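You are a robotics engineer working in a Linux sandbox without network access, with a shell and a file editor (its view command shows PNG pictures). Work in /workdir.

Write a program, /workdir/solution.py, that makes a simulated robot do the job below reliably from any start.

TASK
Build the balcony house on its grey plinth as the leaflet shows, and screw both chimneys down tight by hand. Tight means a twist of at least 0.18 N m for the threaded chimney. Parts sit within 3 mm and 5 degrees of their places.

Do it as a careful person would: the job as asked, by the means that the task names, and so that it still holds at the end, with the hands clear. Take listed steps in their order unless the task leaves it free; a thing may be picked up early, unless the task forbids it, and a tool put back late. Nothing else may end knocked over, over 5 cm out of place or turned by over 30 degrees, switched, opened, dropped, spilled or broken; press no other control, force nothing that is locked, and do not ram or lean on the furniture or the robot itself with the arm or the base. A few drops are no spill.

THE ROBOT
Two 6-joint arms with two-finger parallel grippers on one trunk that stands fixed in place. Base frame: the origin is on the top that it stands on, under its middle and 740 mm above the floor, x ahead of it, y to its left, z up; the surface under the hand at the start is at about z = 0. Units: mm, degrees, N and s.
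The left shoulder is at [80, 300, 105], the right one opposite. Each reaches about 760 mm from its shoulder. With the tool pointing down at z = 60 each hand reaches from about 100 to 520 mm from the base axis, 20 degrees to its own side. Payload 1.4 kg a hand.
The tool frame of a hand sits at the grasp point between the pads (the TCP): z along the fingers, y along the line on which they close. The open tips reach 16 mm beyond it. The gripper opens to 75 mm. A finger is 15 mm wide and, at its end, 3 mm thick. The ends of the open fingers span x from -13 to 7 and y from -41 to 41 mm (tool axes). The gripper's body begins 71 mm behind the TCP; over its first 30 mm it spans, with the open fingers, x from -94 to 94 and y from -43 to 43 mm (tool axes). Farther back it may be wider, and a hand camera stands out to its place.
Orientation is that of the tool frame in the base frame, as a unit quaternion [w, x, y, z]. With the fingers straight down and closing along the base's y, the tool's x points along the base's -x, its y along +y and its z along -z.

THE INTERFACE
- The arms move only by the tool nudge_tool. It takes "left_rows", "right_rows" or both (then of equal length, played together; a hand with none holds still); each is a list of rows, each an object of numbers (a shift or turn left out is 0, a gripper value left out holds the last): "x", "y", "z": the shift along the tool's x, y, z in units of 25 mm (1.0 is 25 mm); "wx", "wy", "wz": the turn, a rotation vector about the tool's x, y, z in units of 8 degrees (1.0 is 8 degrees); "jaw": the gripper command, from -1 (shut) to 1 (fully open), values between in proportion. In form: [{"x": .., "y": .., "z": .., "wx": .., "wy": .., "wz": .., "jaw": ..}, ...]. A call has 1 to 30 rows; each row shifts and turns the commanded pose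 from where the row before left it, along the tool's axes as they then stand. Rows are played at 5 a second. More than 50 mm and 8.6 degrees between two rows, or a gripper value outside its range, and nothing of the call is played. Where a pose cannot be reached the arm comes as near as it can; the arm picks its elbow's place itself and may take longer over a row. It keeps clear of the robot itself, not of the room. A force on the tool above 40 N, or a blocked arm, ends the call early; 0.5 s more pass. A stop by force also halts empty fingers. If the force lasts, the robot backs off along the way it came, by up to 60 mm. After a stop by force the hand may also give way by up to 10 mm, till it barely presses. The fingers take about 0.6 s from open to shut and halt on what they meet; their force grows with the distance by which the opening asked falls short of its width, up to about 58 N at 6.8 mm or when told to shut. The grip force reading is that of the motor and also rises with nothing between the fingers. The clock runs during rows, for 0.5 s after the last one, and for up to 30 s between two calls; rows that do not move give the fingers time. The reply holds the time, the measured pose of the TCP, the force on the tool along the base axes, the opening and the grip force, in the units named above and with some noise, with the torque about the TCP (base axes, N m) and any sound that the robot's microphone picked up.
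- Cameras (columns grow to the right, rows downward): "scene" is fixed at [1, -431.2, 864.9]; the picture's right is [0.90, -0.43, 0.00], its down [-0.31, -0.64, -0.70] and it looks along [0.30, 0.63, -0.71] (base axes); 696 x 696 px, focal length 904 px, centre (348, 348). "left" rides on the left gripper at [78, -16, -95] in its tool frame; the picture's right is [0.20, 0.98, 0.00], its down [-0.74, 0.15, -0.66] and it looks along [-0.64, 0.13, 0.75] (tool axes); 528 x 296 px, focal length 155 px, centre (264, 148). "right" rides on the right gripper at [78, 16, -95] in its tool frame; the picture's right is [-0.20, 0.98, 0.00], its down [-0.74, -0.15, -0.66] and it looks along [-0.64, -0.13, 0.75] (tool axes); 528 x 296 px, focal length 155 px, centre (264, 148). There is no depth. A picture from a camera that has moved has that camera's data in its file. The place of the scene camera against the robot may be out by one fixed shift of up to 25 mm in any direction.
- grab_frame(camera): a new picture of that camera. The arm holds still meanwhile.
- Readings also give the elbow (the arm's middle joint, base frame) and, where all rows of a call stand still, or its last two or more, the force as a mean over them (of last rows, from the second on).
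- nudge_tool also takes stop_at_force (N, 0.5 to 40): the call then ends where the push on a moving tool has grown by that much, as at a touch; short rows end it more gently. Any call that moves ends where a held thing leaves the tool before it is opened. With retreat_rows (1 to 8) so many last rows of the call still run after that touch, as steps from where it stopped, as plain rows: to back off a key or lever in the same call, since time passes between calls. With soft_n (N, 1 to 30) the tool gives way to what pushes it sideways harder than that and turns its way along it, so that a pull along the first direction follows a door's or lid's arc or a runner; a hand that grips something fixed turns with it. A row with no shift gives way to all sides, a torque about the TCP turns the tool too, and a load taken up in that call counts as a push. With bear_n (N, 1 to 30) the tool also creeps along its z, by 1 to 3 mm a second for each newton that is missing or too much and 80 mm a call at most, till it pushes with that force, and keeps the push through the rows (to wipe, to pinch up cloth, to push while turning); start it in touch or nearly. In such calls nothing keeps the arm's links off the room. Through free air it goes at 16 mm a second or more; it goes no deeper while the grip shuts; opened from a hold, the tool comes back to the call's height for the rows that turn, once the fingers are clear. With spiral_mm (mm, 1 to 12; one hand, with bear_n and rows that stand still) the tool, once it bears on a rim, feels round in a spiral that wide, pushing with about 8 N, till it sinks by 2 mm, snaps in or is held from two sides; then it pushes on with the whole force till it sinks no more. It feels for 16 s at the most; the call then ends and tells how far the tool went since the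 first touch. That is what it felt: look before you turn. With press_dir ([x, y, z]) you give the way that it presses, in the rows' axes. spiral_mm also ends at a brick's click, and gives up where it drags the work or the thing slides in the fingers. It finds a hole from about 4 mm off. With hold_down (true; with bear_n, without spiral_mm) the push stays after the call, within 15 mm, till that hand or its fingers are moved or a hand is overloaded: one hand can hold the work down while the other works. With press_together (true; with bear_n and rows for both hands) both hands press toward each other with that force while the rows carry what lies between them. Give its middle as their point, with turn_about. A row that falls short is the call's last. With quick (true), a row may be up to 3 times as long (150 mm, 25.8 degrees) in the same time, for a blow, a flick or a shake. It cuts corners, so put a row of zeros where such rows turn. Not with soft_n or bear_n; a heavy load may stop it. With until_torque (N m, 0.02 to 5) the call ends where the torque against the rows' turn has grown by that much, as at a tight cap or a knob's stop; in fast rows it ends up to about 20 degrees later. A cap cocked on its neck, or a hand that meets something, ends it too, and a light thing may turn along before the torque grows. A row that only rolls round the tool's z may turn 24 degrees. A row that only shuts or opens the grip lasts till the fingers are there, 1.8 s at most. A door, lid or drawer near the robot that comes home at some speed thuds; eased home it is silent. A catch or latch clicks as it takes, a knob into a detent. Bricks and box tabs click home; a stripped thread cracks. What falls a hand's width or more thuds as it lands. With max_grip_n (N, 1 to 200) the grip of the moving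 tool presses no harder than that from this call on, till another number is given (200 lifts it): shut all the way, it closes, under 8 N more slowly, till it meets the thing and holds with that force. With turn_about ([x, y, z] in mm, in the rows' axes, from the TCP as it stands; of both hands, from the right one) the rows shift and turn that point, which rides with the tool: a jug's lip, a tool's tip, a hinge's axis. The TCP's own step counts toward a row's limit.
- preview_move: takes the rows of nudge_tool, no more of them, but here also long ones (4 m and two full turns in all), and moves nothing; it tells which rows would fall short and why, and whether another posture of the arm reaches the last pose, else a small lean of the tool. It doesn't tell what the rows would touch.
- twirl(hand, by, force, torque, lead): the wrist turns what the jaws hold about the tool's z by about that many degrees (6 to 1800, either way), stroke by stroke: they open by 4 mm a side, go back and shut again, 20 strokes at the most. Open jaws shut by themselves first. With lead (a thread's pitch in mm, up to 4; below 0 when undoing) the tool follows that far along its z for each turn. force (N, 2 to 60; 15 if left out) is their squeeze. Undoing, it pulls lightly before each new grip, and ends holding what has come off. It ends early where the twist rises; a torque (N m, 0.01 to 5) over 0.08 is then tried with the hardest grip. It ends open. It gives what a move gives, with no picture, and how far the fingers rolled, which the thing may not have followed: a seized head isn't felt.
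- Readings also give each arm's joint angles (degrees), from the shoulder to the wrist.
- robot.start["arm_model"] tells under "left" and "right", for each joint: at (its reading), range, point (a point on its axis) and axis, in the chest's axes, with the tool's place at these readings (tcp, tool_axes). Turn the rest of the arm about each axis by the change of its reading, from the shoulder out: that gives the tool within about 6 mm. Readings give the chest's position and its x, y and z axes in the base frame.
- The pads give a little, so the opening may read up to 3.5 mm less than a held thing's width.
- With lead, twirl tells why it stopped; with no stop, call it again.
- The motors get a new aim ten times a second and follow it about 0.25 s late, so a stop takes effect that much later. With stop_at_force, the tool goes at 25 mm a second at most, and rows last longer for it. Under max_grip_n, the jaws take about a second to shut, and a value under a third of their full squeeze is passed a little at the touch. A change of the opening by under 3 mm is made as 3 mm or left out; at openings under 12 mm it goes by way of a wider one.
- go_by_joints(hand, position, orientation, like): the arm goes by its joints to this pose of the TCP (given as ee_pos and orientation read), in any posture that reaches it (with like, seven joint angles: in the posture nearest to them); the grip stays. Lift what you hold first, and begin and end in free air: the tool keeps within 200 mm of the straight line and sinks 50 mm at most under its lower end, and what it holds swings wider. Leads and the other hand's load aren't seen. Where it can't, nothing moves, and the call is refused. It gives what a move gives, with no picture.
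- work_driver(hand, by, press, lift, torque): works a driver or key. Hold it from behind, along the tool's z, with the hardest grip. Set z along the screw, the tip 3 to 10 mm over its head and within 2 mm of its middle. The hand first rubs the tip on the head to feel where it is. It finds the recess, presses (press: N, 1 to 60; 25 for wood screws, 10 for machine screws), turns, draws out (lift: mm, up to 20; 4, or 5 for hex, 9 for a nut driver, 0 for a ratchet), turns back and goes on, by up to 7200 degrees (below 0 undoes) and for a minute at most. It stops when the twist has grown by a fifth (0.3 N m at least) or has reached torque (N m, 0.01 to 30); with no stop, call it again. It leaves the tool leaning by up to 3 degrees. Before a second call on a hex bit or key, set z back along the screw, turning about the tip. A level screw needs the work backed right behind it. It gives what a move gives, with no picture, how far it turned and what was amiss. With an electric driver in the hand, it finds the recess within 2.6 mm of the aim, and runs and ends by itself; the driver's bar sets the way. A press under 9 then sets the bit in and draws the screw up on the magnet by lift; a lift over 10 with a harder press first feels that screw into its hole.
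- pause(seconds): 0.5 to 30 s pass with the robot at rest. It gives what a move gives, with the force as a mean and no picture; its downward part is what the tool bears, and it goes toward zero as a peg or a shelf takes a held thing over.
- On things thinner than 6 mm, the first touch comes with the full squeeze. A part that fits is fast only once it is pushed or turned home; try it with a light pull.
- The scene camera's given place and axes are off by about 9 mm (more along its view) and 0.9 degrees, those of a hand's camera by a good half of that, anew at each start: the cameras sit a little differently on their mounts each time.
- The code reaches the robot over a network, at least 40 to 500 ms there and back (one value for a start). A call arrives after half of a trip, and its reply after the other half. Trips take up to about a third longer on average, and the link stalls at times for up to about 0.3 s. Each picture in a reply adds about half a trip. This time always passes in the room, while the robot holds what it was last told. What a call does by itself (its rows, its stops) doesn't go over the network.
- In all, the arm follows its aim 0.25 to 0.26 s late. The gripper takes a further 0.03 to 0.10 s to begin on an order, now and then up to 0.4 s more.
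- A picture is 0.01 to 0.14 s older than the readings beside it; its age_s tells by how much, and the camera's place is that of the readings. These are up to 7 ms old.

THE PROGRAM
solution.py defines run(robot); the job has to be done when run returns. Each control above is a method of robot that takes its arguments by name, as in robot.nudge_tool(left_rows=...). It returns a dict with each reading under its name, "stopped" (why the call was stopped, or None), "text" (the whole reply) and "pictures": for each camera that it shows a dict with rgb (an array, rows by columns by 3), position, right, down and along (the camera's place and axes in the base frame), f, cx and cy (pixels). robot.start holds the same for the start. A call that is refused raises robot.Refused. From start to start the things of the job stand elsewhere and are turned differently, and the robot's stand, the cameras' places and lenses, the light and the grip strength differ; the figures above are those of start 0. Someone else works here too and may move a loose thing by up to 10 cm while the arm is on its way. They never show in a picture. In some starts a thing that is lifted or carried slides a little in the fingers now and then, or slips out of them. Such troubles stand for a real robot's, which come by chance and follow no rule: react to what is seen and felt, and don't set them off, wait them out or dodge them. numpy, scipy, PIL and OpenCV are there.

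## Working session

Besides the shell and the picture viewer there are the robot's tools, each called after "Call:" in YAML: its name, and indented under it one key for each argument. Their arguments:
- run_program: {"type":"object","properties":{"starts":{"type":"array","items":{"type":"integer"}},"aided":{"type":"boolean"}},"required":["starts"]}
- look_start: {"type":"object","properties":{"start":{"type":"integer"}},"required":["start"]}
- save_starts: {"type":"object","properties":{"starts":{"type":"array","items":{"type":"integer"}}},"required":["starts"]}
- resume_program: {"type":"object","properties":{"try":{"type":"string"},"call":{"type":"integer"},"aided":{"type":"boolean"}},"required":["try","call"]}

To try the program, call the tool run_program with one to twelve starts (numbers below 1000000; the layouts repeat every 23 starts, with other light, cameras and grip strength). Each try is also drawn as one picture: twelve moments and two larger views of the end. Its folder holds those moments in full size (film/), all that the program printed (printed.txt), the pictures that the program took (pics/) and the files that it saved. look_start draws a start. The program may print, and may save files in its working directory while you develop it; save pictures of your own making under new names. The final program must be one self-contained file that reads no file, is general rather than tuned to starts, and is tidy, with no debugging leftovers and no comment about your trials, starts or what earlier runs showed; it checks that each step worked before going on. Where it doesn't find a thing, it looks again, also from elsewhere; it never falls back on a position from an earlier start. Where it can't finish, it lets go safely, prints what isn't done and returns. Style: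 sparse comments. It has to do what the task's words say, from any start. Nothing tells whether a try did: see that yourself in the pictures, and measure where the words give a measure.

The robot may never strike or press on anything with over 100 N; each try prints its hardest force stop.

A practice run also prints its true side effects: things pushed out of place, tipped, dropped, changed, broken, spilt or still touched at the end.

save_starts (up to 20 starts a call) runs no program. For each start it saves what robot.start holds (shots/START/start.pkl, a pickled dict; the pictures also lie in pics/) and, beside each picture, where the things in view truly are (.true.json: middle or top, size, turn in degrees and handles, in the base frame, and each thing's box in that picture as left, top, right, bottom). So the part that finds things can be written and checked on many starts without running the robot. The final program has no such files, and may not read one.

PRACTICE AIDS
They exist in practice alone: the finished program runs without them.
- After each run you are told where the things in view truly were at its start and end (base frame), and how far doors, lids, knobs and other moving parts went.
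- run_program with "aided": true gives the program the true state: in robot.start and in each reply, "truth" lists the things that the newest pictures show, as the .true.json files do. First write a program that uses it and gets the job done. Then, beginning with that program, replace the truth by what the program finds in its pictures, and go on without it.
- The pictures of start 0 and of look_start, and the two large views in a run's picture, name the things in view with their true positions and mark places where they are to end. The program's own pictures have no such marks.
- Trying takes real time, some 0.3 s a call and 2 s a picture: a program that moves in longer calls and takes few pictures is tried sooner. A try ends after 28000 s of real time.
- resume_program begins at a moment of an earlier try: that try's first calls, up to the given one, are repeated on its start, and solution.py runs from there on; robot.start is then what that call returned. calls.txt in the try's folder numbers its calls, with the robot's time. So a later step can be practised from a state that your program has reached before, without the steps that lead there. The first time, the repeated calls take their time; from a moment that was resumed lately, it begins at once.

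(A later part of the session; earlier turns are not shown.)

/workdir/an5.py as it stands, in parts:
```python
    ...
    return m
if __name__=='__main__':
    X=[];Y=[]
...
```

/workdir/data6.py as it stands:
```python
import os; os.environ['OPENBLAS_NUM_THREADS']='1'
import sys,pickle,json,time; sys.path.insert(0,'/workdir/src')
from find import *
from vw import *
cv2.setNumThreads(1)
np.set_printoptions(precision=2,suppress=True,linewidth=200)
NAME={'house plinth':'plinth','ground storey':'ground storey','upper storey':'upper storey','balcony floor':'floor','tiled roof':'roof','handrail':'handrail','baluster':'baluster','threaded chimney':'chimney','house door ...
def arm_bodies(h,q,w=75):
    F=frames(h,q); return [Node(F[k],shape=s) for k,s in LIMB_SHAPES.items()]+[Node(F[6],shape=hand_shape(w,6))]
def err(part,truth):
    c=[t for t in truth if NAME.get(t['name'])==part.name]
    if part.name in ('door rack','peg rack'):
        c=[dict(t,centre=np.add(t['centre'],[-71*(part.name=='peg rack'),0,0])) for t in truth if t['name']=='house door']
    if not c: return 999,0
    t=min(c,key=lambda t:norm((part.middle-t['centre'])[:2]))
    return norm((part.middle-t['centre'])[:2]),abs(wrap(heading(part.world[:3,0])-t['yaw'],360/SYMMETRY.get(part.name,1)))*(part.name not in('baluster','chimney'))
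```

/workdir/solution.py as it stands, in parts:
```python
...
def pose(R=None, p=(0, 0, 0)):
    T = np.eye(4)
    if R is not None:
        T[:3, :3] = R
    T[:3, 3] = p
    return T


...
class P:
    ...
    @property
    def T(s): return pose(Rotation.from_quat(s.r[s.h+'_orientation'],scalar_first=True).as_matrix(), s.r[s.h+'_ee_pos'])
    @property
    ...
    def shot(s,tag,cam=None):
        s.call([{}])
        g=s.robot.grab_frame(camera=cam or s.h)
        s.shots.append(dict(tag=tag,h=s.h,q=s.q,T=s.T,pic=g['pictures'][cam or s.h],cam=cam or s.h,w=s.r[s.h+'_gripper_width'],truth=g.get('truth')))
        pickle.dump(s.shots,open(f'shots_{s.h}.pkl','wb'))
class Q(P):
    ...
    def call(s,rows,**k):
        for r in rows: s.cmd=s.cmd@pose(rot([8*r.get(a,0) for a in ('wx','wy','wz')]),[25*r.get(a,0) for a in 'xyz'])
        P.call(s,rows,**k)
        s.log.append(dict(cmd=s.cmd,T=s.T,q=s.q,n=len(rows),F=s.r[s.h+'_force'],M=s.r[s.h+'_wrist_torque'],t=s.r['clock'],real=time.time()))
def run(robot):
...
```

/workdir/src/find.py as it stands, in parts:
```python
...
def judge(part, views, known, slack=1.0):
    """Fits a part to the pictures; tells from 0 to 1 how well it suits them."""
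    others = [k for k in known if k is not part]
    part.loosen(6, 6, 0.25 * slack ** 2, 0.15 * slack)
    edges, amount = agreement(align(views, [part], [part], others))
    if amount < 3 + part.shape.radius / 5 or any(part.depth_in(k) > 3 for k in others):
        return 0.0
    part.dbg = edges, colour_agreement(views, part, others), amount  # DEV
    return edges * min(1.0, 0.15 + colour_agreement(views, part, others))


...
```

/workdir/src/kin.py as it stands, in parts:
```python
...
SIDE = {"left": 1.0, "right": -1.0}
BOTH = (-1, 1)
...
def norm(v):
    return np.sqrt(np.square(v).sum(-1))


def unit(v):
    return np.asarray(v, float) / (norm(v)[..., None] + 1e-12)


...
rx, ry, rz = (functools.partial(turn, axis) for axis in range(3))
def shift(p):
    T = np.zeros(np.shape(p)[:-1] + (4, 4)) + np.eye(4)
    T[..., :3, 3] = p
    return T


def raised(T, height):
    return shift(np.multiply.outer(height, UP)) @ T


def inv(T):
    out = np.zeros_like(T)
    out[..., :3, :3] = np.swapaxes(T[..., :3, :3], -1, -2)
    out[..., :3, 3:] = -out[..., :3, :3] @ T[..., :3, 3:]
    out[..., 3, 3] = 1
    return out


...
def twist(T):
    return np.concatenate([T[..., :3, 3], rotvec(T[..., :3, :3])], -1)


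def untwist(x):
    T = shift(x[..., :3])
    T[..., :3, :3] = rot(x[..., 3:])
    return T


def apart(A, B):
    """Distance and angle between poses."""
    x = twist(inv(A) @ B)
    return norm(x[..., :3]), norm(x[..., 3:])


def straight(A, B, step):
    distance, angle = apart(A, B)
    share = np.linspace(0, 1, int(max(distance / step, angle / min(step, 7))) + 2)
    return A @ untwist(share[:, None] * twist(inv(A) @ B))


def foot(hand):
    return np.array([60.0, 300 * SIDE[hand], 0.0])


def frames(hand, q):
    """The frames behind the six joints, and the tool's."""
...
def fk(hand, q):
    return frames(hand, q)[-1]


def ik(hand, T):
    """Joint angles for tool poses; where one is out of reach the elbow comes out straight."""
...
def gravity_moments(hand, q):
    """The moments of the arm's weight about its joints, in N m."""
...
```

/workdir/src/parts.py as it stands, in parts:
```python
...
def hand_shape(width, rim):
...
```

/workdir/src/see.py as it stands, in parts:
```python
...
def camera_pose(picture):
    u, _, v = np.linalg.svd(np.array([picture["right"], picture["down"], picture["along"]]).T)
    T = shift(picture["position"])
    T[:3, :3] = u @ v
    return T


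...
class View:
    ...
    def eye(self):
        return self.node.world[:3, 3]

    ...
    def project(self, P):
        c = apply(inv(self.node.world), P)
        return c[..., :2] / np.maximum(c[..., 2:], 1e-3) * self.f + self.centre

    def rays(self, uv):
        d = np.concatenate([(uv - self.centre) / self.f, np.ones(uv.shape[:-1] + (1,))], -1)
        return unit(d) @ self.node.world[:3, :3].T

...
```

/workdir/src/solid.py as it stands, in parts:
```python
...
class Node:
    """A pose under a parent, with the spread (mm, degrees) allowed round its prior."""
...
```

View /workdir/v/a.png

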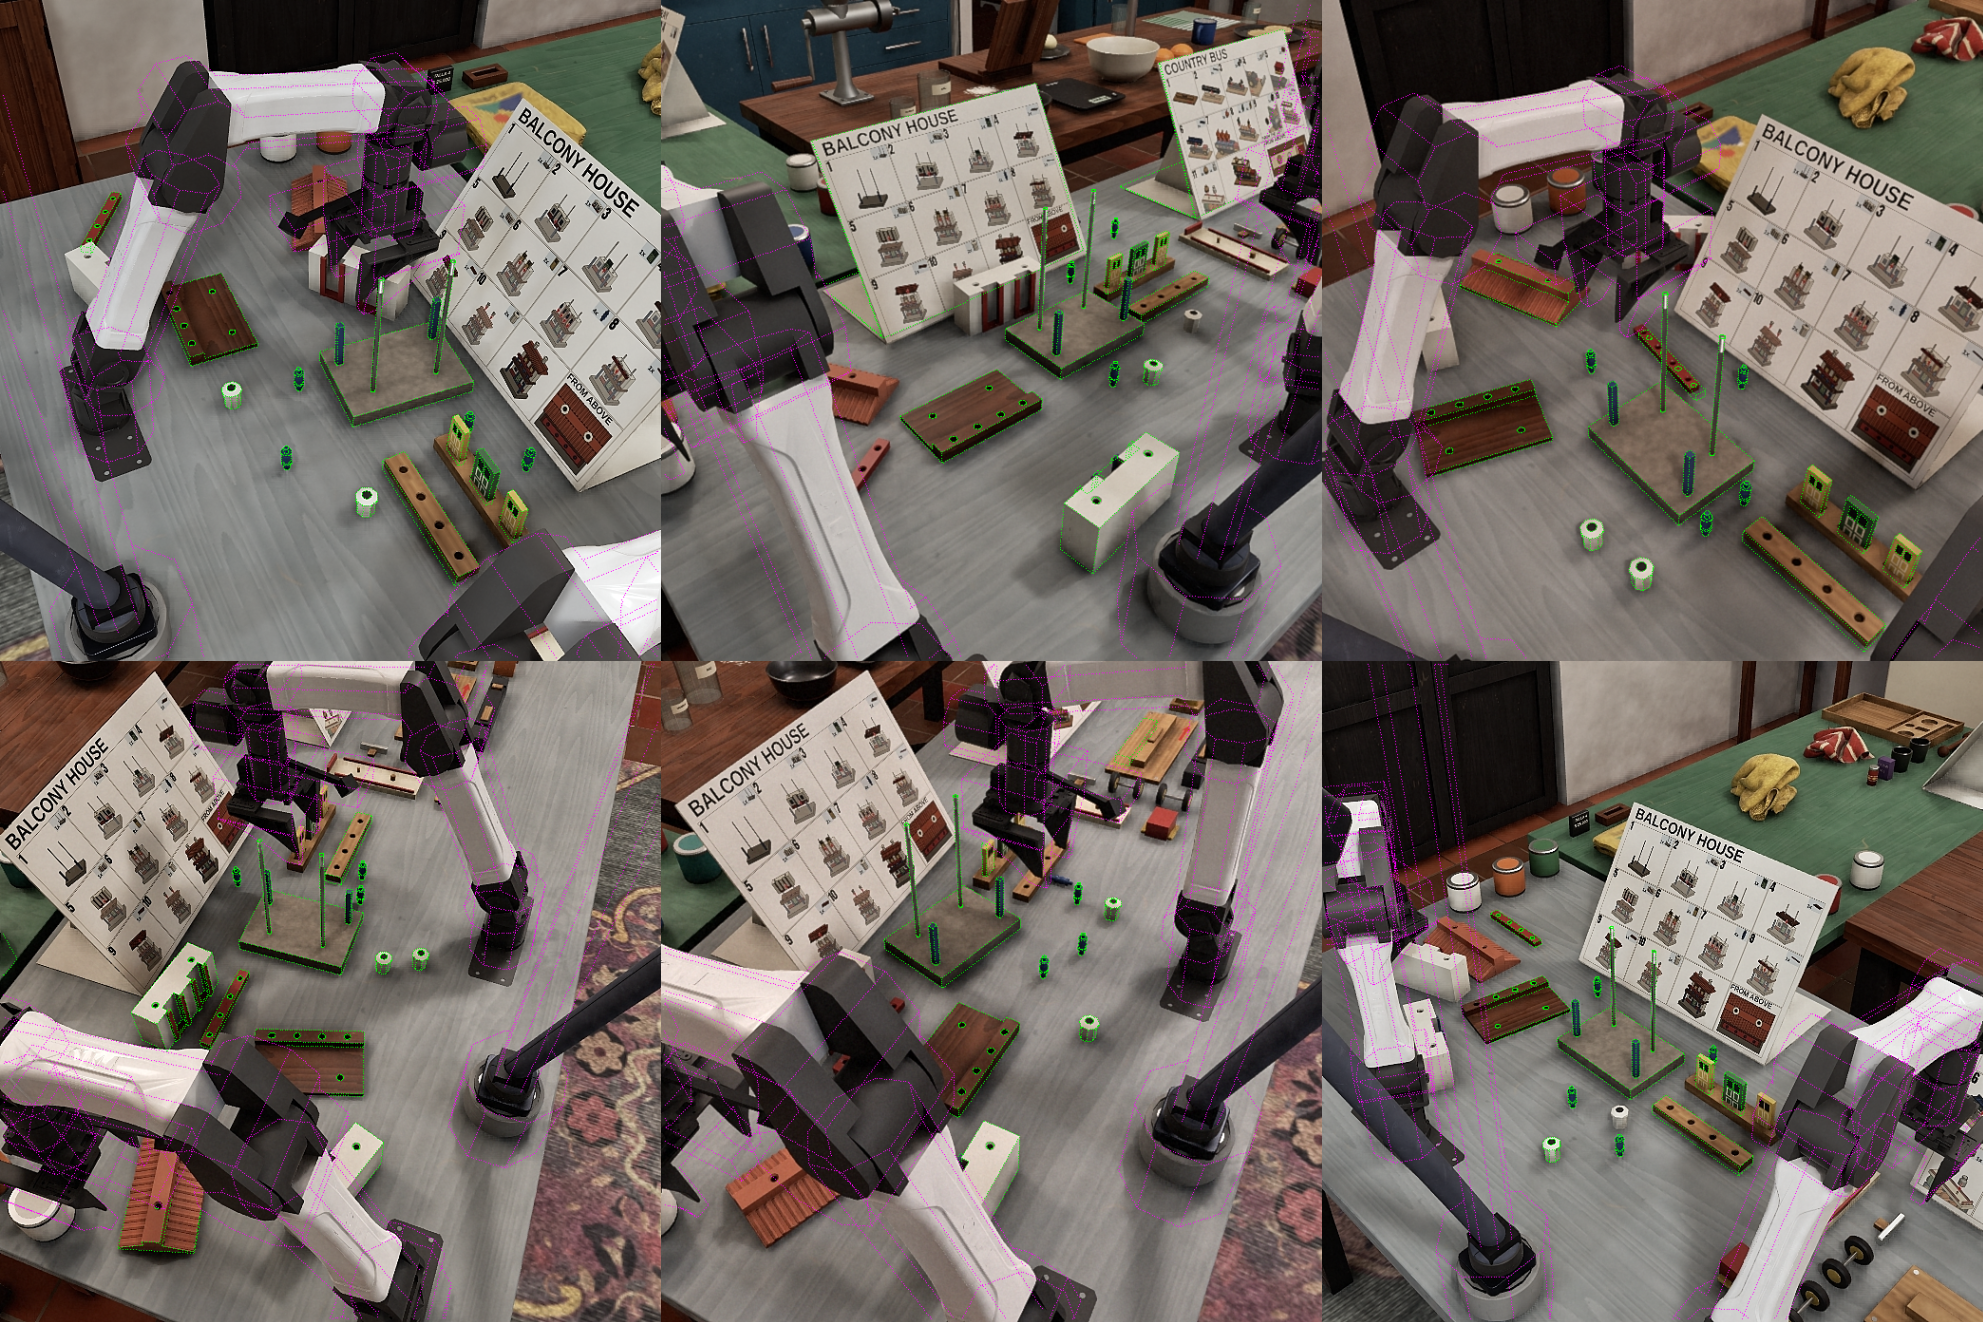

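```bash
cd /workdir
python - <<'E'
from data6 import *
from scipy.optimize import least_squares
def view(st):
    p=pickle.load(open(f'shots/{st}/start.pkl','rb'))['pictures']['scene']; return View(p,Node(camera_pose(p)))
obs={0:[(0,557),(110,625)],3:[(696,405),(570,462)],4:[(696,378),(560,470)],5:[(0,448),(175,620)],1:[(696,495),(590,578)],14:[(218,368),(315,515)]}
V={s:view(s) for s in obs}
def res(x):
    a=np.r_[x[0],0,60]; b=np.r_[x[1],0,500]; r=[]
    for s,o in obs.items():
        u,w=V[s].project(np.array([a,b])); n=unit(w-u)[::-1]*(1,-1); r+=list((np.array(o)-u)@n)
    return r
o=least_squares(res,[0.,-100]); print(o.x,o.fun)
v=V[14]
for uv in [(218,368),(222,290),(222,255),(320,552)]:
    r=v.rays(np.array(uv,float)); print(v.eye-r*v.eye[1]/r[1])
for s,uv in [(0,(123,690)),(4,(555,510)),(1,(572,630)),(3,(560,490))]:
    v=V[s]; r=v.rays(np.array(uv,float)); print(v.eye-r*v.eye[2]/r[2])
E
cat > src/arm.py <<'E'
from find import *

# ---------------------------------------------------------------- the arms

# True less read: joint zeros, sag per N m, the camera's mount, the foot's place, joint 1's play.
ERROR_MEAN = np.r_[np.zeros(6), 0, 0.04, 0.03, 0.28, 0.75, 0, np.zeros(6), 0, 0, 0, 0, -1, 0, 0.15]
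ERROR_SPREAD = np.r_[1, 1, 1, 2.5, 2.5, 2.5, 0.01, 0.03, 0.07, 0.12, 0.3, 0.01,
                     4, 4, 4, 0.6, 0.6, 0.6, 10, 4, 4, 0.4, 0.5, 0.1, 0.04]
FRICTION_BAND = np.array([0.2, 0.3, 0.3, 0.3, 0.25, 0.25])
FULLY_OPEN = 75.0


class Setback(Exception):
    """A step did not work out; the job goes on from what is seen next."""


class Arm:
    """One arm. Its poses are true ones, converted to and from readings by an error model."""

    def __init__(self, robot, hand):
        self.robot, self.hand, self.foot = robot, hand, foot(hand)
        self.error, self.trim, self.node = ERROR_MEAN.copy(), np.eye(4), Node(np.eye(4))
        self.lead, self.swing, self.q, self.held, self.grey = np.zeros(6), 0.0, None, None, None
        self.note(robot.start)
        self.given_mount = inv(fk(hand, self.q)) @ camera_pose(robot.start["pictures"][hand])

    def model(self, q, swing=0.0, error=None):
        e = self.error if error is None else error
        q = q + e[:6] + e[6:12] * gravity_moments(self.hand, q)
        q[..., 0] -= e[24] * swing
        return self.stand(e) @ fk(self.hand, q)

    def stand(self, error):
        return shift(self.foot) @ untwist(error[18:24]) @ shift(-self.foot)

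    def mount(self, error=None):
        return self.given_mount @ untwist((self.error if error is None else error)[12:18])

    def joints(self, T):
        q = ik(self.hand, inv(self.stand(self.error)) @ T @ inv(self.trim)) - self.error[:6]
        q[..., 0] += self.error[24] * self.swing
        return q - self.error[6:12] * gravity_moments(self.hand, q)

    @property
    def tool(self):
        return self.node.T

    def bodies(self):
        links = frames(self.hand, ik(self.hand, self.tool))
        return [Node(links[k], shape=shape) for k, shape in LIMB_SHAPES.items()] + [
            Node(self.tool, shape=hand_shape(round(self.width), 2.5))]

    def note_pose(self, reading):
        q = ik(self.hand, reading)
        if self.q is not None:
            self.lead = (self.lead - (q - self.q)).clip(-FRICTION_BAND, FRICTION_BAND)
            self.swing = float(np.clip(self.swing + (q[0] - self.q[0]) / 0.15, -1, 1))
        self.q = q
        self.node.put(self.model(q, self.swing) @ self.trim, (0.8, 0.8, 0.8, 0.15, 0.15, 0.15))

    def note(self, reply):
        self.width, self.force, self.torque, self.squeeze = (np.array(reply[f"{self.hand}_{key}"]) + 0.0 for key in (
            "gripper_width", "force", "wrist_torque", "grip_force"))
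        reading = shift(reply[self.hand + "_ee_pos"])
        reading[:3, :3] = Rotation.from_quat(np.roll(reply[self.hand + "_orientation"], -1)).as_matrix()
        self.note_pose(reading)
        self.reply = reply  # DEV

    def keep_trim(self):
        """Takes over what the pictures have shown of the tool's true pose."""
        self.trim = inv(self.model(self.q, self.swing)) @ self.tool

    def send(self, rows, **options):
        for k in range(0, len(rows), 30):
            reply = self.robot.nudge_tool(**{self.hand + "_rows": rows[k:k + 30]}, **options)
            self.note(reply)
            if reply["stopped"]:
                return reply["stopped"]
        return None

    def play(self, path, opening=None, **options):
        """Runs through joint readings, aiming beyond them by what friction holds back."""
        path = np.r_[[self.q], path]
        lead, aims = self.lead, [fk(self.hand, self.q + self.lead)]
        for before, q in zip(path, path[1:]):
            lead = lead + (np.sign(q - before) * FRICTION_BAND - lead) * np.minimum(abs(q - before) / 0.25, 1)
            aim = fk(self.hand, q + lead)
            distance, angle = apart(aims[-1], aim)
            aims += list(straight(aims[-1], aim, 45)[1:]) if distance > 48 or angle > 8.4 else [aim]
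        steps = twist(inv(np.array(aims[:-1])) @ np.array(aims[1:])) / (25, 25, 25, 8, 8, 8)
        rows = [dict(zip(("x", "y", "z", "wx", "wy", "wz"), step)) for step in steps.tolist()]
        if opening is not None:
            rows[0]["jaw"] = self.jaw_value(opening)
        self.lead = lead + path[-1] - self.q
        return self.send(rows, **options)

    @staticmethod
    def jaw_value(opening):
        return float(np.clip(2 * opening / FULLY_OPEN - 1, -1, 1))

    def jaws(self, opening):
        self.send([{"jaw": self.jaw_value(opening)}])

    def line(self, T, step=20.0, **options):
        return self.play(self.joints(straight(self.tool, T, step)[1:]), **options)
E
cat > build.py <<'E'
import sys,re
def build(mods,extra='',dev=True):
    out=[]
    for m in mods:
        s=open(f'/workdir/src/{m}.py').read()
        s=re.sub(r'^from \w+ import \*\n+','',s,flags=re.M)
        if not dev: s=''.join(l for l in s.splitlines(True) if not l.rstrip().endswith('# DEV'))
        out.append(s.rstrip()+'\n')
    head="import os\nos.environ['OPENBLAS_NUM_THREADS']='1'\n" if dev else ''
    open('/workdir/solution.py','w').write(head+'\n\n'.join(out)+extra)
ALL='kin solid parts see find arm plan watch job'.split()
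if __name__=='__main__':
    a=sys.argv[1:]
    if a and a[0]=='final': build(ALL,dev=False)
    else: build(ALL[:ALL.index(a[0])+1],''.join('\n\n'+open(f).read() for f in a[1:]))
E
cat > probe6.py <<'E'
def run(robot):
    np.set_printoptions(precision=1,suppress=True,linewidth=220)
    h='left' if robot.start['pictures']['scene']['position'][1]>0 else 'right'
    a=Arm(robot,h); a.error*=0; a.note(robot.start); a.line(raised(a.tool,40)); rng=np.random.default_rng(0)
    for mode in (0,1,2):
        R=[]
        for k in range(7):
            T=shift(a.foot)@rz(SIDE[h]*rng.uniform(10,40))@shift([rng.uniform(280,350),0,rng.uniform(150,270)])@ry(180-rng.uniform(30,58))
            q=a.joints(raised(T,20)); a.play(np.linspace(a.q,q,8)[1:]); a.line(T,10); E=[twist(inv(shift(T[:3,3]))@a.tool@inv(T)@shift(T[:3,3]))]
            for i in range(5):
                if mode==0: a.line(T)
                elif mode==1:
                    B=a.tool.copy(); B[:2,3]=T[:2,3]; v=a.tool[:3,:3].T@(B-a.tool)[:3,3]/25; a.send([dict(x=v[0],y=v[1],z=v[2])])
                else:
                    B=a.tool.copy(); B[:3,3]=T[:3,3]; q=a.joints(T if i<2 else B); d=np.sign(a.joints(raised(T,10))-q); d[[0,4,5]]=1,-1,1
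                    a.play([q+d*1.0,q+d*1.0,q+d*0.4,q])
                E.append(twist(inv(shift(T[:3,3]))@a.tool@inv(T)@shift(T[:3,3])))
            R.append(E)
        R=np.array(R); print(mode,'xy',np.sqrt((R[...,:2]**2).sum(-1).mean(0)).round(2).tolist(),'best',np.minimum.accumulate(norm(R[...,:2]),1).max(0),'z',np.sqrt((R[...,2]**2).mean(0)),'ang',np.sqrt((R[...,3:]**2).sum(-1).mean(0)).round(2).tolist())
E
python build.py arm probe6.py
```

```text
[  -6.65 -162.03] [-11.55 -11.17 -54.27 -32.38  11.88  19.36  18.59  10.89   4.7    8.03 -20.52 -14.04]
[-164.86    0.    580.32]
[-146.66    0.    686.21]
[-141.47    0.    731.18]
[-15.62   0.    68.9 ]
[-32.79   7.04   0.  ]
[ -7.87 -20.73   0.  ]
[ -6.54 -28.49   0.  ]
[-47.13  25.35  -0.  ]
```

Call:
run_program:
  starts: [4,15]
  aided: true

```text
start 4: the program ran to its end; ended at 220 s after 148 calls; force stops 0; side effects: none; picture: runs/008_start4/film.png
truly, at the start (base frame, mm): house plinth middle [412.0, -196.0, 106.0], turned -105.0 degrees; ground storey middle [182.0, 181.0, 35.0], turned 90.0 degrees; balcony floor middle [296.0, 1.0, 9.0], turned -93.0 degrees; upper storey middle [470.0, 23.0, 36.0], turned -88.0 degrees; tiled roof middle [364.0, 216.0, 18.0], turned -112.0 degrees; house door middle [430.0, -405.0, 38.0], turned -90.0 degrees; balcony shutter middle [430.0, -347.0, 38.0], turned -90.0 degrees; balcony shutter middle [430.0, -463.0, 38.0], turned -90.0 degrees; baluster middle [277.0, -355.0, 20.0], turned 152.0 degrees; baluster middle [258.0, -182.0, 20.0], turned 43.0 degrees; baluster middle [319.0, -390.0, 6.0], turned -90.0 degrees; baluster middle [228.0, -251.0, 20.0], turned 45.0 degrees; handrail middle [416.0, 24.0, 6.0], turned 88.0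 degrees; threaded chimney middle [161.0, -108.0, 15.0], turned 101.0 degrees; threaded chimney middle [218.0, -349.0, 15.0], turned -124.0 degrees; lacquer tin middle [490.0, 345.0, 31.0], turned -90.0 degrees
truly, at the end (base frame, mm): house plinth middle [412.0, -196.0, 106.0], turned -105.0 degrees; ground storey middle [182.0, 181.0, 35.0], turned 90.0 degrees; balcony floor middle [296.0, 1.0, 9.0], turned -93.0 degrees; upper storey middle [470.0, 23.0, 36.0], turned -88.0 degrees; tiled roof middle [364.0, 216.0, 18.0], turned -112.0 degrees; house door middle [430.0, -405.0, 38.0], turned -90.0 degrees; balcony shutter middle [430.0, -347.0, 38.0], turned -90.0 degrees; balcony shutter middle [430.0, -463.0, 38.0], turned -90.0 degrees; baluster middle [277.0, -355.0, 20.0], turned 152.0 degrees; baluster middle [258.0, -182.0, 20.0], turned 43.0 degrees; baluster middle [319.0, -390.0, 6.0], turned -90.0 degrees; baluster middle [228.0, -251.0, 20.0], turned 45.0 degrees; handrail middle [416.0, 24.0, 6.0], turned 88.0 degrees; threaded chimney middle [161.0, -108.0, 15.0], turned 101.0 degrees; threaded chimney middle [218.0, -349.0, 15.0], turned -124.0 degrees; lacquer tin middle [490.0, 345.0, 31.0], turned -90.0 degrees
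0 xy [2.05, 1.08, 0.65, 0.62, 0.94, 0.77] best [3.1 2.1 1.  1.  1.  0.7] z [3.3 1.  1.4 1.4 1.7 2. ] ang [0.32, 0.32, 0.34, 0.29, 0.25, 0.36]
1 xy [1.21, 1.02, 0.68, 0.54, 0.42, 0.55] best [1.6 1.2 0.9 0.8 0.7 0.7] z [1.4 1.4 1.2 1.2 1.4 1.1] ang [0.35, 0.36, 0.38, 0.35, 0.33, 0.31]
2 xy [1.9, 1.65, 2.14, 2.14, 1.85, 2.89] best [2.9 2.8 2.8 2.6 2.4 2.4] z [3.2 0.8 1.3 1.6 0.9 0.7] ang [0.55, 0.39, 0.41, 0.88, 1.26, 1.83]

start 15: the program ran to its end; ended at 166 s after 148 calls; force stops 0; side effects: none; picture: runs/008_start15/film.png
truly, at the start (base frame, mm): house plinth middle [338.0, -190.0, 106.0], turned -94.0 degrees; ground storey middle [114.0, -45.0, 35.0], turned 85.0 degrees; balcony floor middle [312.0, 5.0, 9.0], turned -90.0 degrees; upper storey middle [470.0, 8.0, 36.0], turned -99.0 degrees; tiled roof middle [401.0, 199.0, 18.0], turned -128.0 degrees; house door middle [430.0, -405.0, 38.0], turned -90.0 degrees; balcony shutter middle [430.0, -347.0, 38.0], turned -90.0 degrees; balcony shutter middle [430.0, -463.0, 38.0], turned -90.0 degrees; baluster middle [167.0, -341.0, 20.0], turned -171.0 degrees; baluster middle [488.0, -267.0, 20.0], turned -130.0 degrees; baluster middle [235.0, -200.0, 20.0], turned 101.0 degrees; baluster middle [490.0, -235.0, 20.0], turned -168.0 degrees; handrail middle [398.0, 12.0, 6.0], turned -85.0 degrees; threaded chimney middle [180.0, -161.0, 15.0], turned -97.0 degrees; threaded chimney middle [188.0, -258.0, 15.0], turned 87.0 degrees; lacquer tin middle [490.0, 345.0, 31.0], turned -90.0 degrees
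truly, at the end (base frame, mm): house plinth middle [338.0, -190.0, 106.0], turned -94.0 degrees; ground storey middle [114.0, -45.0, 35.0], turned 85.0 degrees; balcony floor middle [312.0, 5.0, 9.0], turned -90.0 degrees; upper storey middle [470.0, 8.0, 36.0], turned -99.0 degrees; tiled roof middle [401.0, 199.0, 18.0], turned -128.0 degrees; house door middle [430.0, -405.0, 38.0], turned -90.0 degrees; balcony shutter middle [430.0, -347.0, 38.0], turned -90.0 degrees; balcony shutter middle [430.0, -463.0, 38.0], turned -90.0 degrees; baluster middle [167.0, -341.0, 20.0], turned -171.0 degrees; baluster middle [488.0, -267.0, 20.0], turned -130.0 degrees; baluster middle [490.0, -235.0, 20.0], turned -168.0 degrees; handrail middle [398.0, 12.0, 6.0], turned -85.0 degrees; threaded chimney middle [180.0, -161.0, 15.0], turned -97.0 degrees; threaded chimney middle [188.0, -258.0, 15.0], turned 87.0 degrees; leaflet middle [639.0, -200.0, 133.0], turned -90.0 degrees; lacquer tin middle [490.0, 345.0, 31.0], turned -90.0 degrees
0 xy [1.21, 0.62, 0.47, 0.52, 0.69, 0.54] best [1.9 1.  0.6 0.6 0.4 0.4] z [2.5 0.9 0.3 0.7 0.7 0.8] ang [0.48, 0.32, 0.23, 0.26, 0.24, 0.3]
1 xy [0.89, 0.51, 0.55, 0.48, 0.27, 0.2] best [1.4 1.  0.6 0.6 0.6 0.3] z [0.8 0.8 0.9 0.9 0.9 0.9] ang [0.4, 0.35, 0.37, 0.36, 0.37, 0.37]
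2 xy [1.58, 1.11, 1.28, 1.33, 1.54, 1.46] best [2.1 1.7 1.7 1.7 1.1 1.1] z [3.2 0.8 0.8 0.9 0.7 0.8] ang [0.51, 0.39, 0.37, 0.69, 1.09, 1.47]
```

```bash
cd /workdir && ls && wc -l src/*.py && cat build.py && cat src/kin.py
```

```text
an2.py
an5.py
build.py
col.npz
data6.py
fing.pkl
lay.py
old
par.json
pics
probe4.py
probe5.py
probe6.py
probelib.py
runs
shots
solution.py
src
start0
t_find.py
t_search.py
v
vw.py
  105 src/arm.py
  101 src/calib.py
  107 src/find.py
  153 src/kin.py
   79 src/parts.py
  293 src/see.py
  124 src/solid.py
  962 total
import sys,re
def build(mods,extra='',dev=True):
    out=[]
    for m in mods:
        s=open(f'/workdir/src/{m}.py').read()
        s=re.sub(r'^from \w+ import \*\n+','',s,flags=re.M)
        if not dev: s=''.join(l for l in s.splitlines(True) if not l.rstrip().endswith('# DEV'))
        out.append(s.rstrip()+'\n')
    head="import os\nos.environ['OPENBLAS_NUM_THREADS']='1'\n" if dev else ''
    open('/workdir/solution.py','w').write(head+'\n\n'.join(out)+extra)
ALL='kin solid parts see find arm plan watch job'.split()
if __name__=='__main__':
    a=sys.argv[1:]
    if a and a[0]=='final': build(ALL,dev=False)
    else: build(ALL[:ALL.index(a[0])+1],''.join('\n\n'+open(f).read() for f in a[1:]))
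import functools
import itertools
import math

import cv2
import numpy as np
from scipy.spatial.transform import Rotation

# ---------------------------------------------------------------- poses and arm kinematics

SIDE = {"left": 1.0, "right": -1.0}
BOTH = (-1, 1)
UP = np.array([0.0, 0.0, 1.0])
LOW = np.array([-148.0, -88.0, 2.0, -88.0, 2.0, -118.0])
HIGH = np.array([173.0, 118.0, 175.0, 88.0, 178.0, 118.0])
UPPER, FORE, FORE_BEND, WRIST = 264.0, 252.24, 13.76, 74.05
HAND = np.array([44.0, 0.0, 166.3])
RANDOM = np.random.default_rng(1)


def norm(v):
    return np.sqrt(np.square(v).sum(-1))


def unit(v):
    return np.asarray(v, float) / (norm(v)[..., None] + 1e-12)


def wrap(a, period=360.0):
    return (a + period / 2) % period - period / 2


def heading(v):
    return np.degrees(np.arctan2(v[..., 1], v[..., 0]))


def rot(v):
    return Rotation.from_rotvec(v, degrees=True).as_matrix()


def rotvec(R):
    return Rotation.from_matrix(R).as_rotvec(degrees=True)


def turn(axis, degrees):
    a = np.radians(degrees)
    i, j = (axis + 1) % 3, (axis + 2) % 3
    T = np.zeros(np.shape(a) + (4, 4))
    T[..., axis, axis] = T[..., 3, 3] = 1
    T[..., i, i] = T[..., j, j] = np.cos(a)
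    T[..., j, i], T[..., i, j] = np.sin(a), -np.sin(a)
    return T


rx, ry, rz = (functools.partial(turn, axis) for axis in range(3))


def shift(p):
    T = np.zeros(np.shape(p)[:-1] + (4, 4)) + np.eye(4)
    T[..., :3, 3] = p
    return T


def raised(T, height):
    return shift(np.multiply.outer(height, UP)) @ T


def inv(T):
    out = np.zeros_like(T)
    out[..., :3, :3] = np.swapaxes(T[..., :3, :3], -1, -2)
    out[..., :3, 3:] = -out[..., :3, :3] @ T[..., :3, 3:]
    out[..., 3, 3] = 1
    return out


def apply(T, P):
    return np.asarray(P, float) @ T[:3, :3].T + T[:3, 3]


def apply_all(T, P):
    return P @ np.swapaxes(T[..., :3, :3], -1, -2) + T[..., None, :3, 3]


def twist(T):
    return np.concatenate([T[..., :3, 3], rotvec(T[..., :3, :3])], -1)


def untwist(x):
    T = shift(x[..., :3])
    T[..., :3, :3] = rot(x[..., 3:])
    return T


def apart(A, B):
    """Distance and angle between poses."""
    x = twist(inv(A) @ B)
    return norm(x[..., :3]), norm(x[..., 3:])


def straight(A, B, step):
    distance, angle = apart(A, B)
    share = np.linspace(0, 1, int(max(distance / step, angle / min(step, 7))) + 2)
    return A @ untwist(share[:, None] * twist(inv(A) @ B))


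def foot(hand):
    return np.array([60.0, 300 * SIDE[hand], 0.0])


def frames(hand, q):
    """The frames behind the six joints, and the tool's."""
    s, q = SIDE[hand], np.moveaxis(q, -1, 0)
    A = shift(foot(hand) + 105 * UP) @ rz(-s * q[0])
    B = A @ shift((20, 0, 0)) @ ry(q[1])
    C = B @ shift(UPPER * UP) @ ry(q[2] - FORE_BEND)
    D = C @ shift(FORE * UP) @ ry(q[3] + FORE_BEND)
    E = D @ shift(WRIST * UP) @ rx(-s * (q[4] - 90))
    F = E @ rz(-s * q[5])
    return A, B, C, D, E, F, F @ shift(HAND)


def fk(hand, q):
    return frames(hand, q)[-1]


def ik(hand, T):
    """Joint angles for tool poses; where one is out of reach the elbow comes out straight."""
    s = SIDE[hand]
    w = T[..., :3, 3] - T[..., :3, :3] @ HAND - foot(hand) - 105 * UP
    R = rz(-heading(w)) @ T
    pitch = np.arctan2(R[..., 0, 2], R[..., 2, 2]) % (2 * np.pi)
    swing = -np.degrees(np.arcsin(R[..., 1, 2].clip(-1, 1)))
    roll = heading((rx(-swing) @ ry(-np.degrees(pitch)) @ R)[..., 0])
    r = norm(w[..., :2]) - 20 - WRIST * np.sin(pitch)
    z = w[..., 2] - WRIST * np.cos(pitch)
    bend = np.arccos(((r * r + z * z - UPPER ** 2 - FORE ** 2) / (2 * UPPER * FORE)).clip(-1, 1))
    q1 = np.degrees(np.arctan2(r, z) - np.arctan2(FORE * np.sin(bend), UPPER + FORE * np.cos(bend)))
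    q2 = np.degrees(bend) + FORE_BEND
    return np.stack([-s * heading(w), q1, q2, np.degrees(pitch) - q1 - q2, 90 - s * swing, -s * roll], -1)


def gravity_moments(hand, q):
    """The moments of the arm's weight about its joints, in N m."""
    _, B, C, D, E, F, _ = frames(hand, q)
    b, c, d, e = (X[..., :3, 3] for X in (B, C, D, E))
    f = e + 70 * F[..., :3, 2]
    masses = [(1.5, (b + c) / 2), (1.0, (c + d) / 2), (0.85, (d + 3 * e) / 4), (0.7, f)]
    moments = np.zeros(np.shape(q))
    for k, pivot in enumerate((b, c, d, e)):
        axis = B[..., :3, 1] if k < 3 else -SIDE[hand] * D[..., :3, 0]
        lever = sum(m * (p - pivot) for m, p in masses[k:]) * 0.00981
        moments[..., k + 1] = lever[..., 0] * axis[..., 1] - lever[..., 1] * axis[..., 0]
    return moments
```

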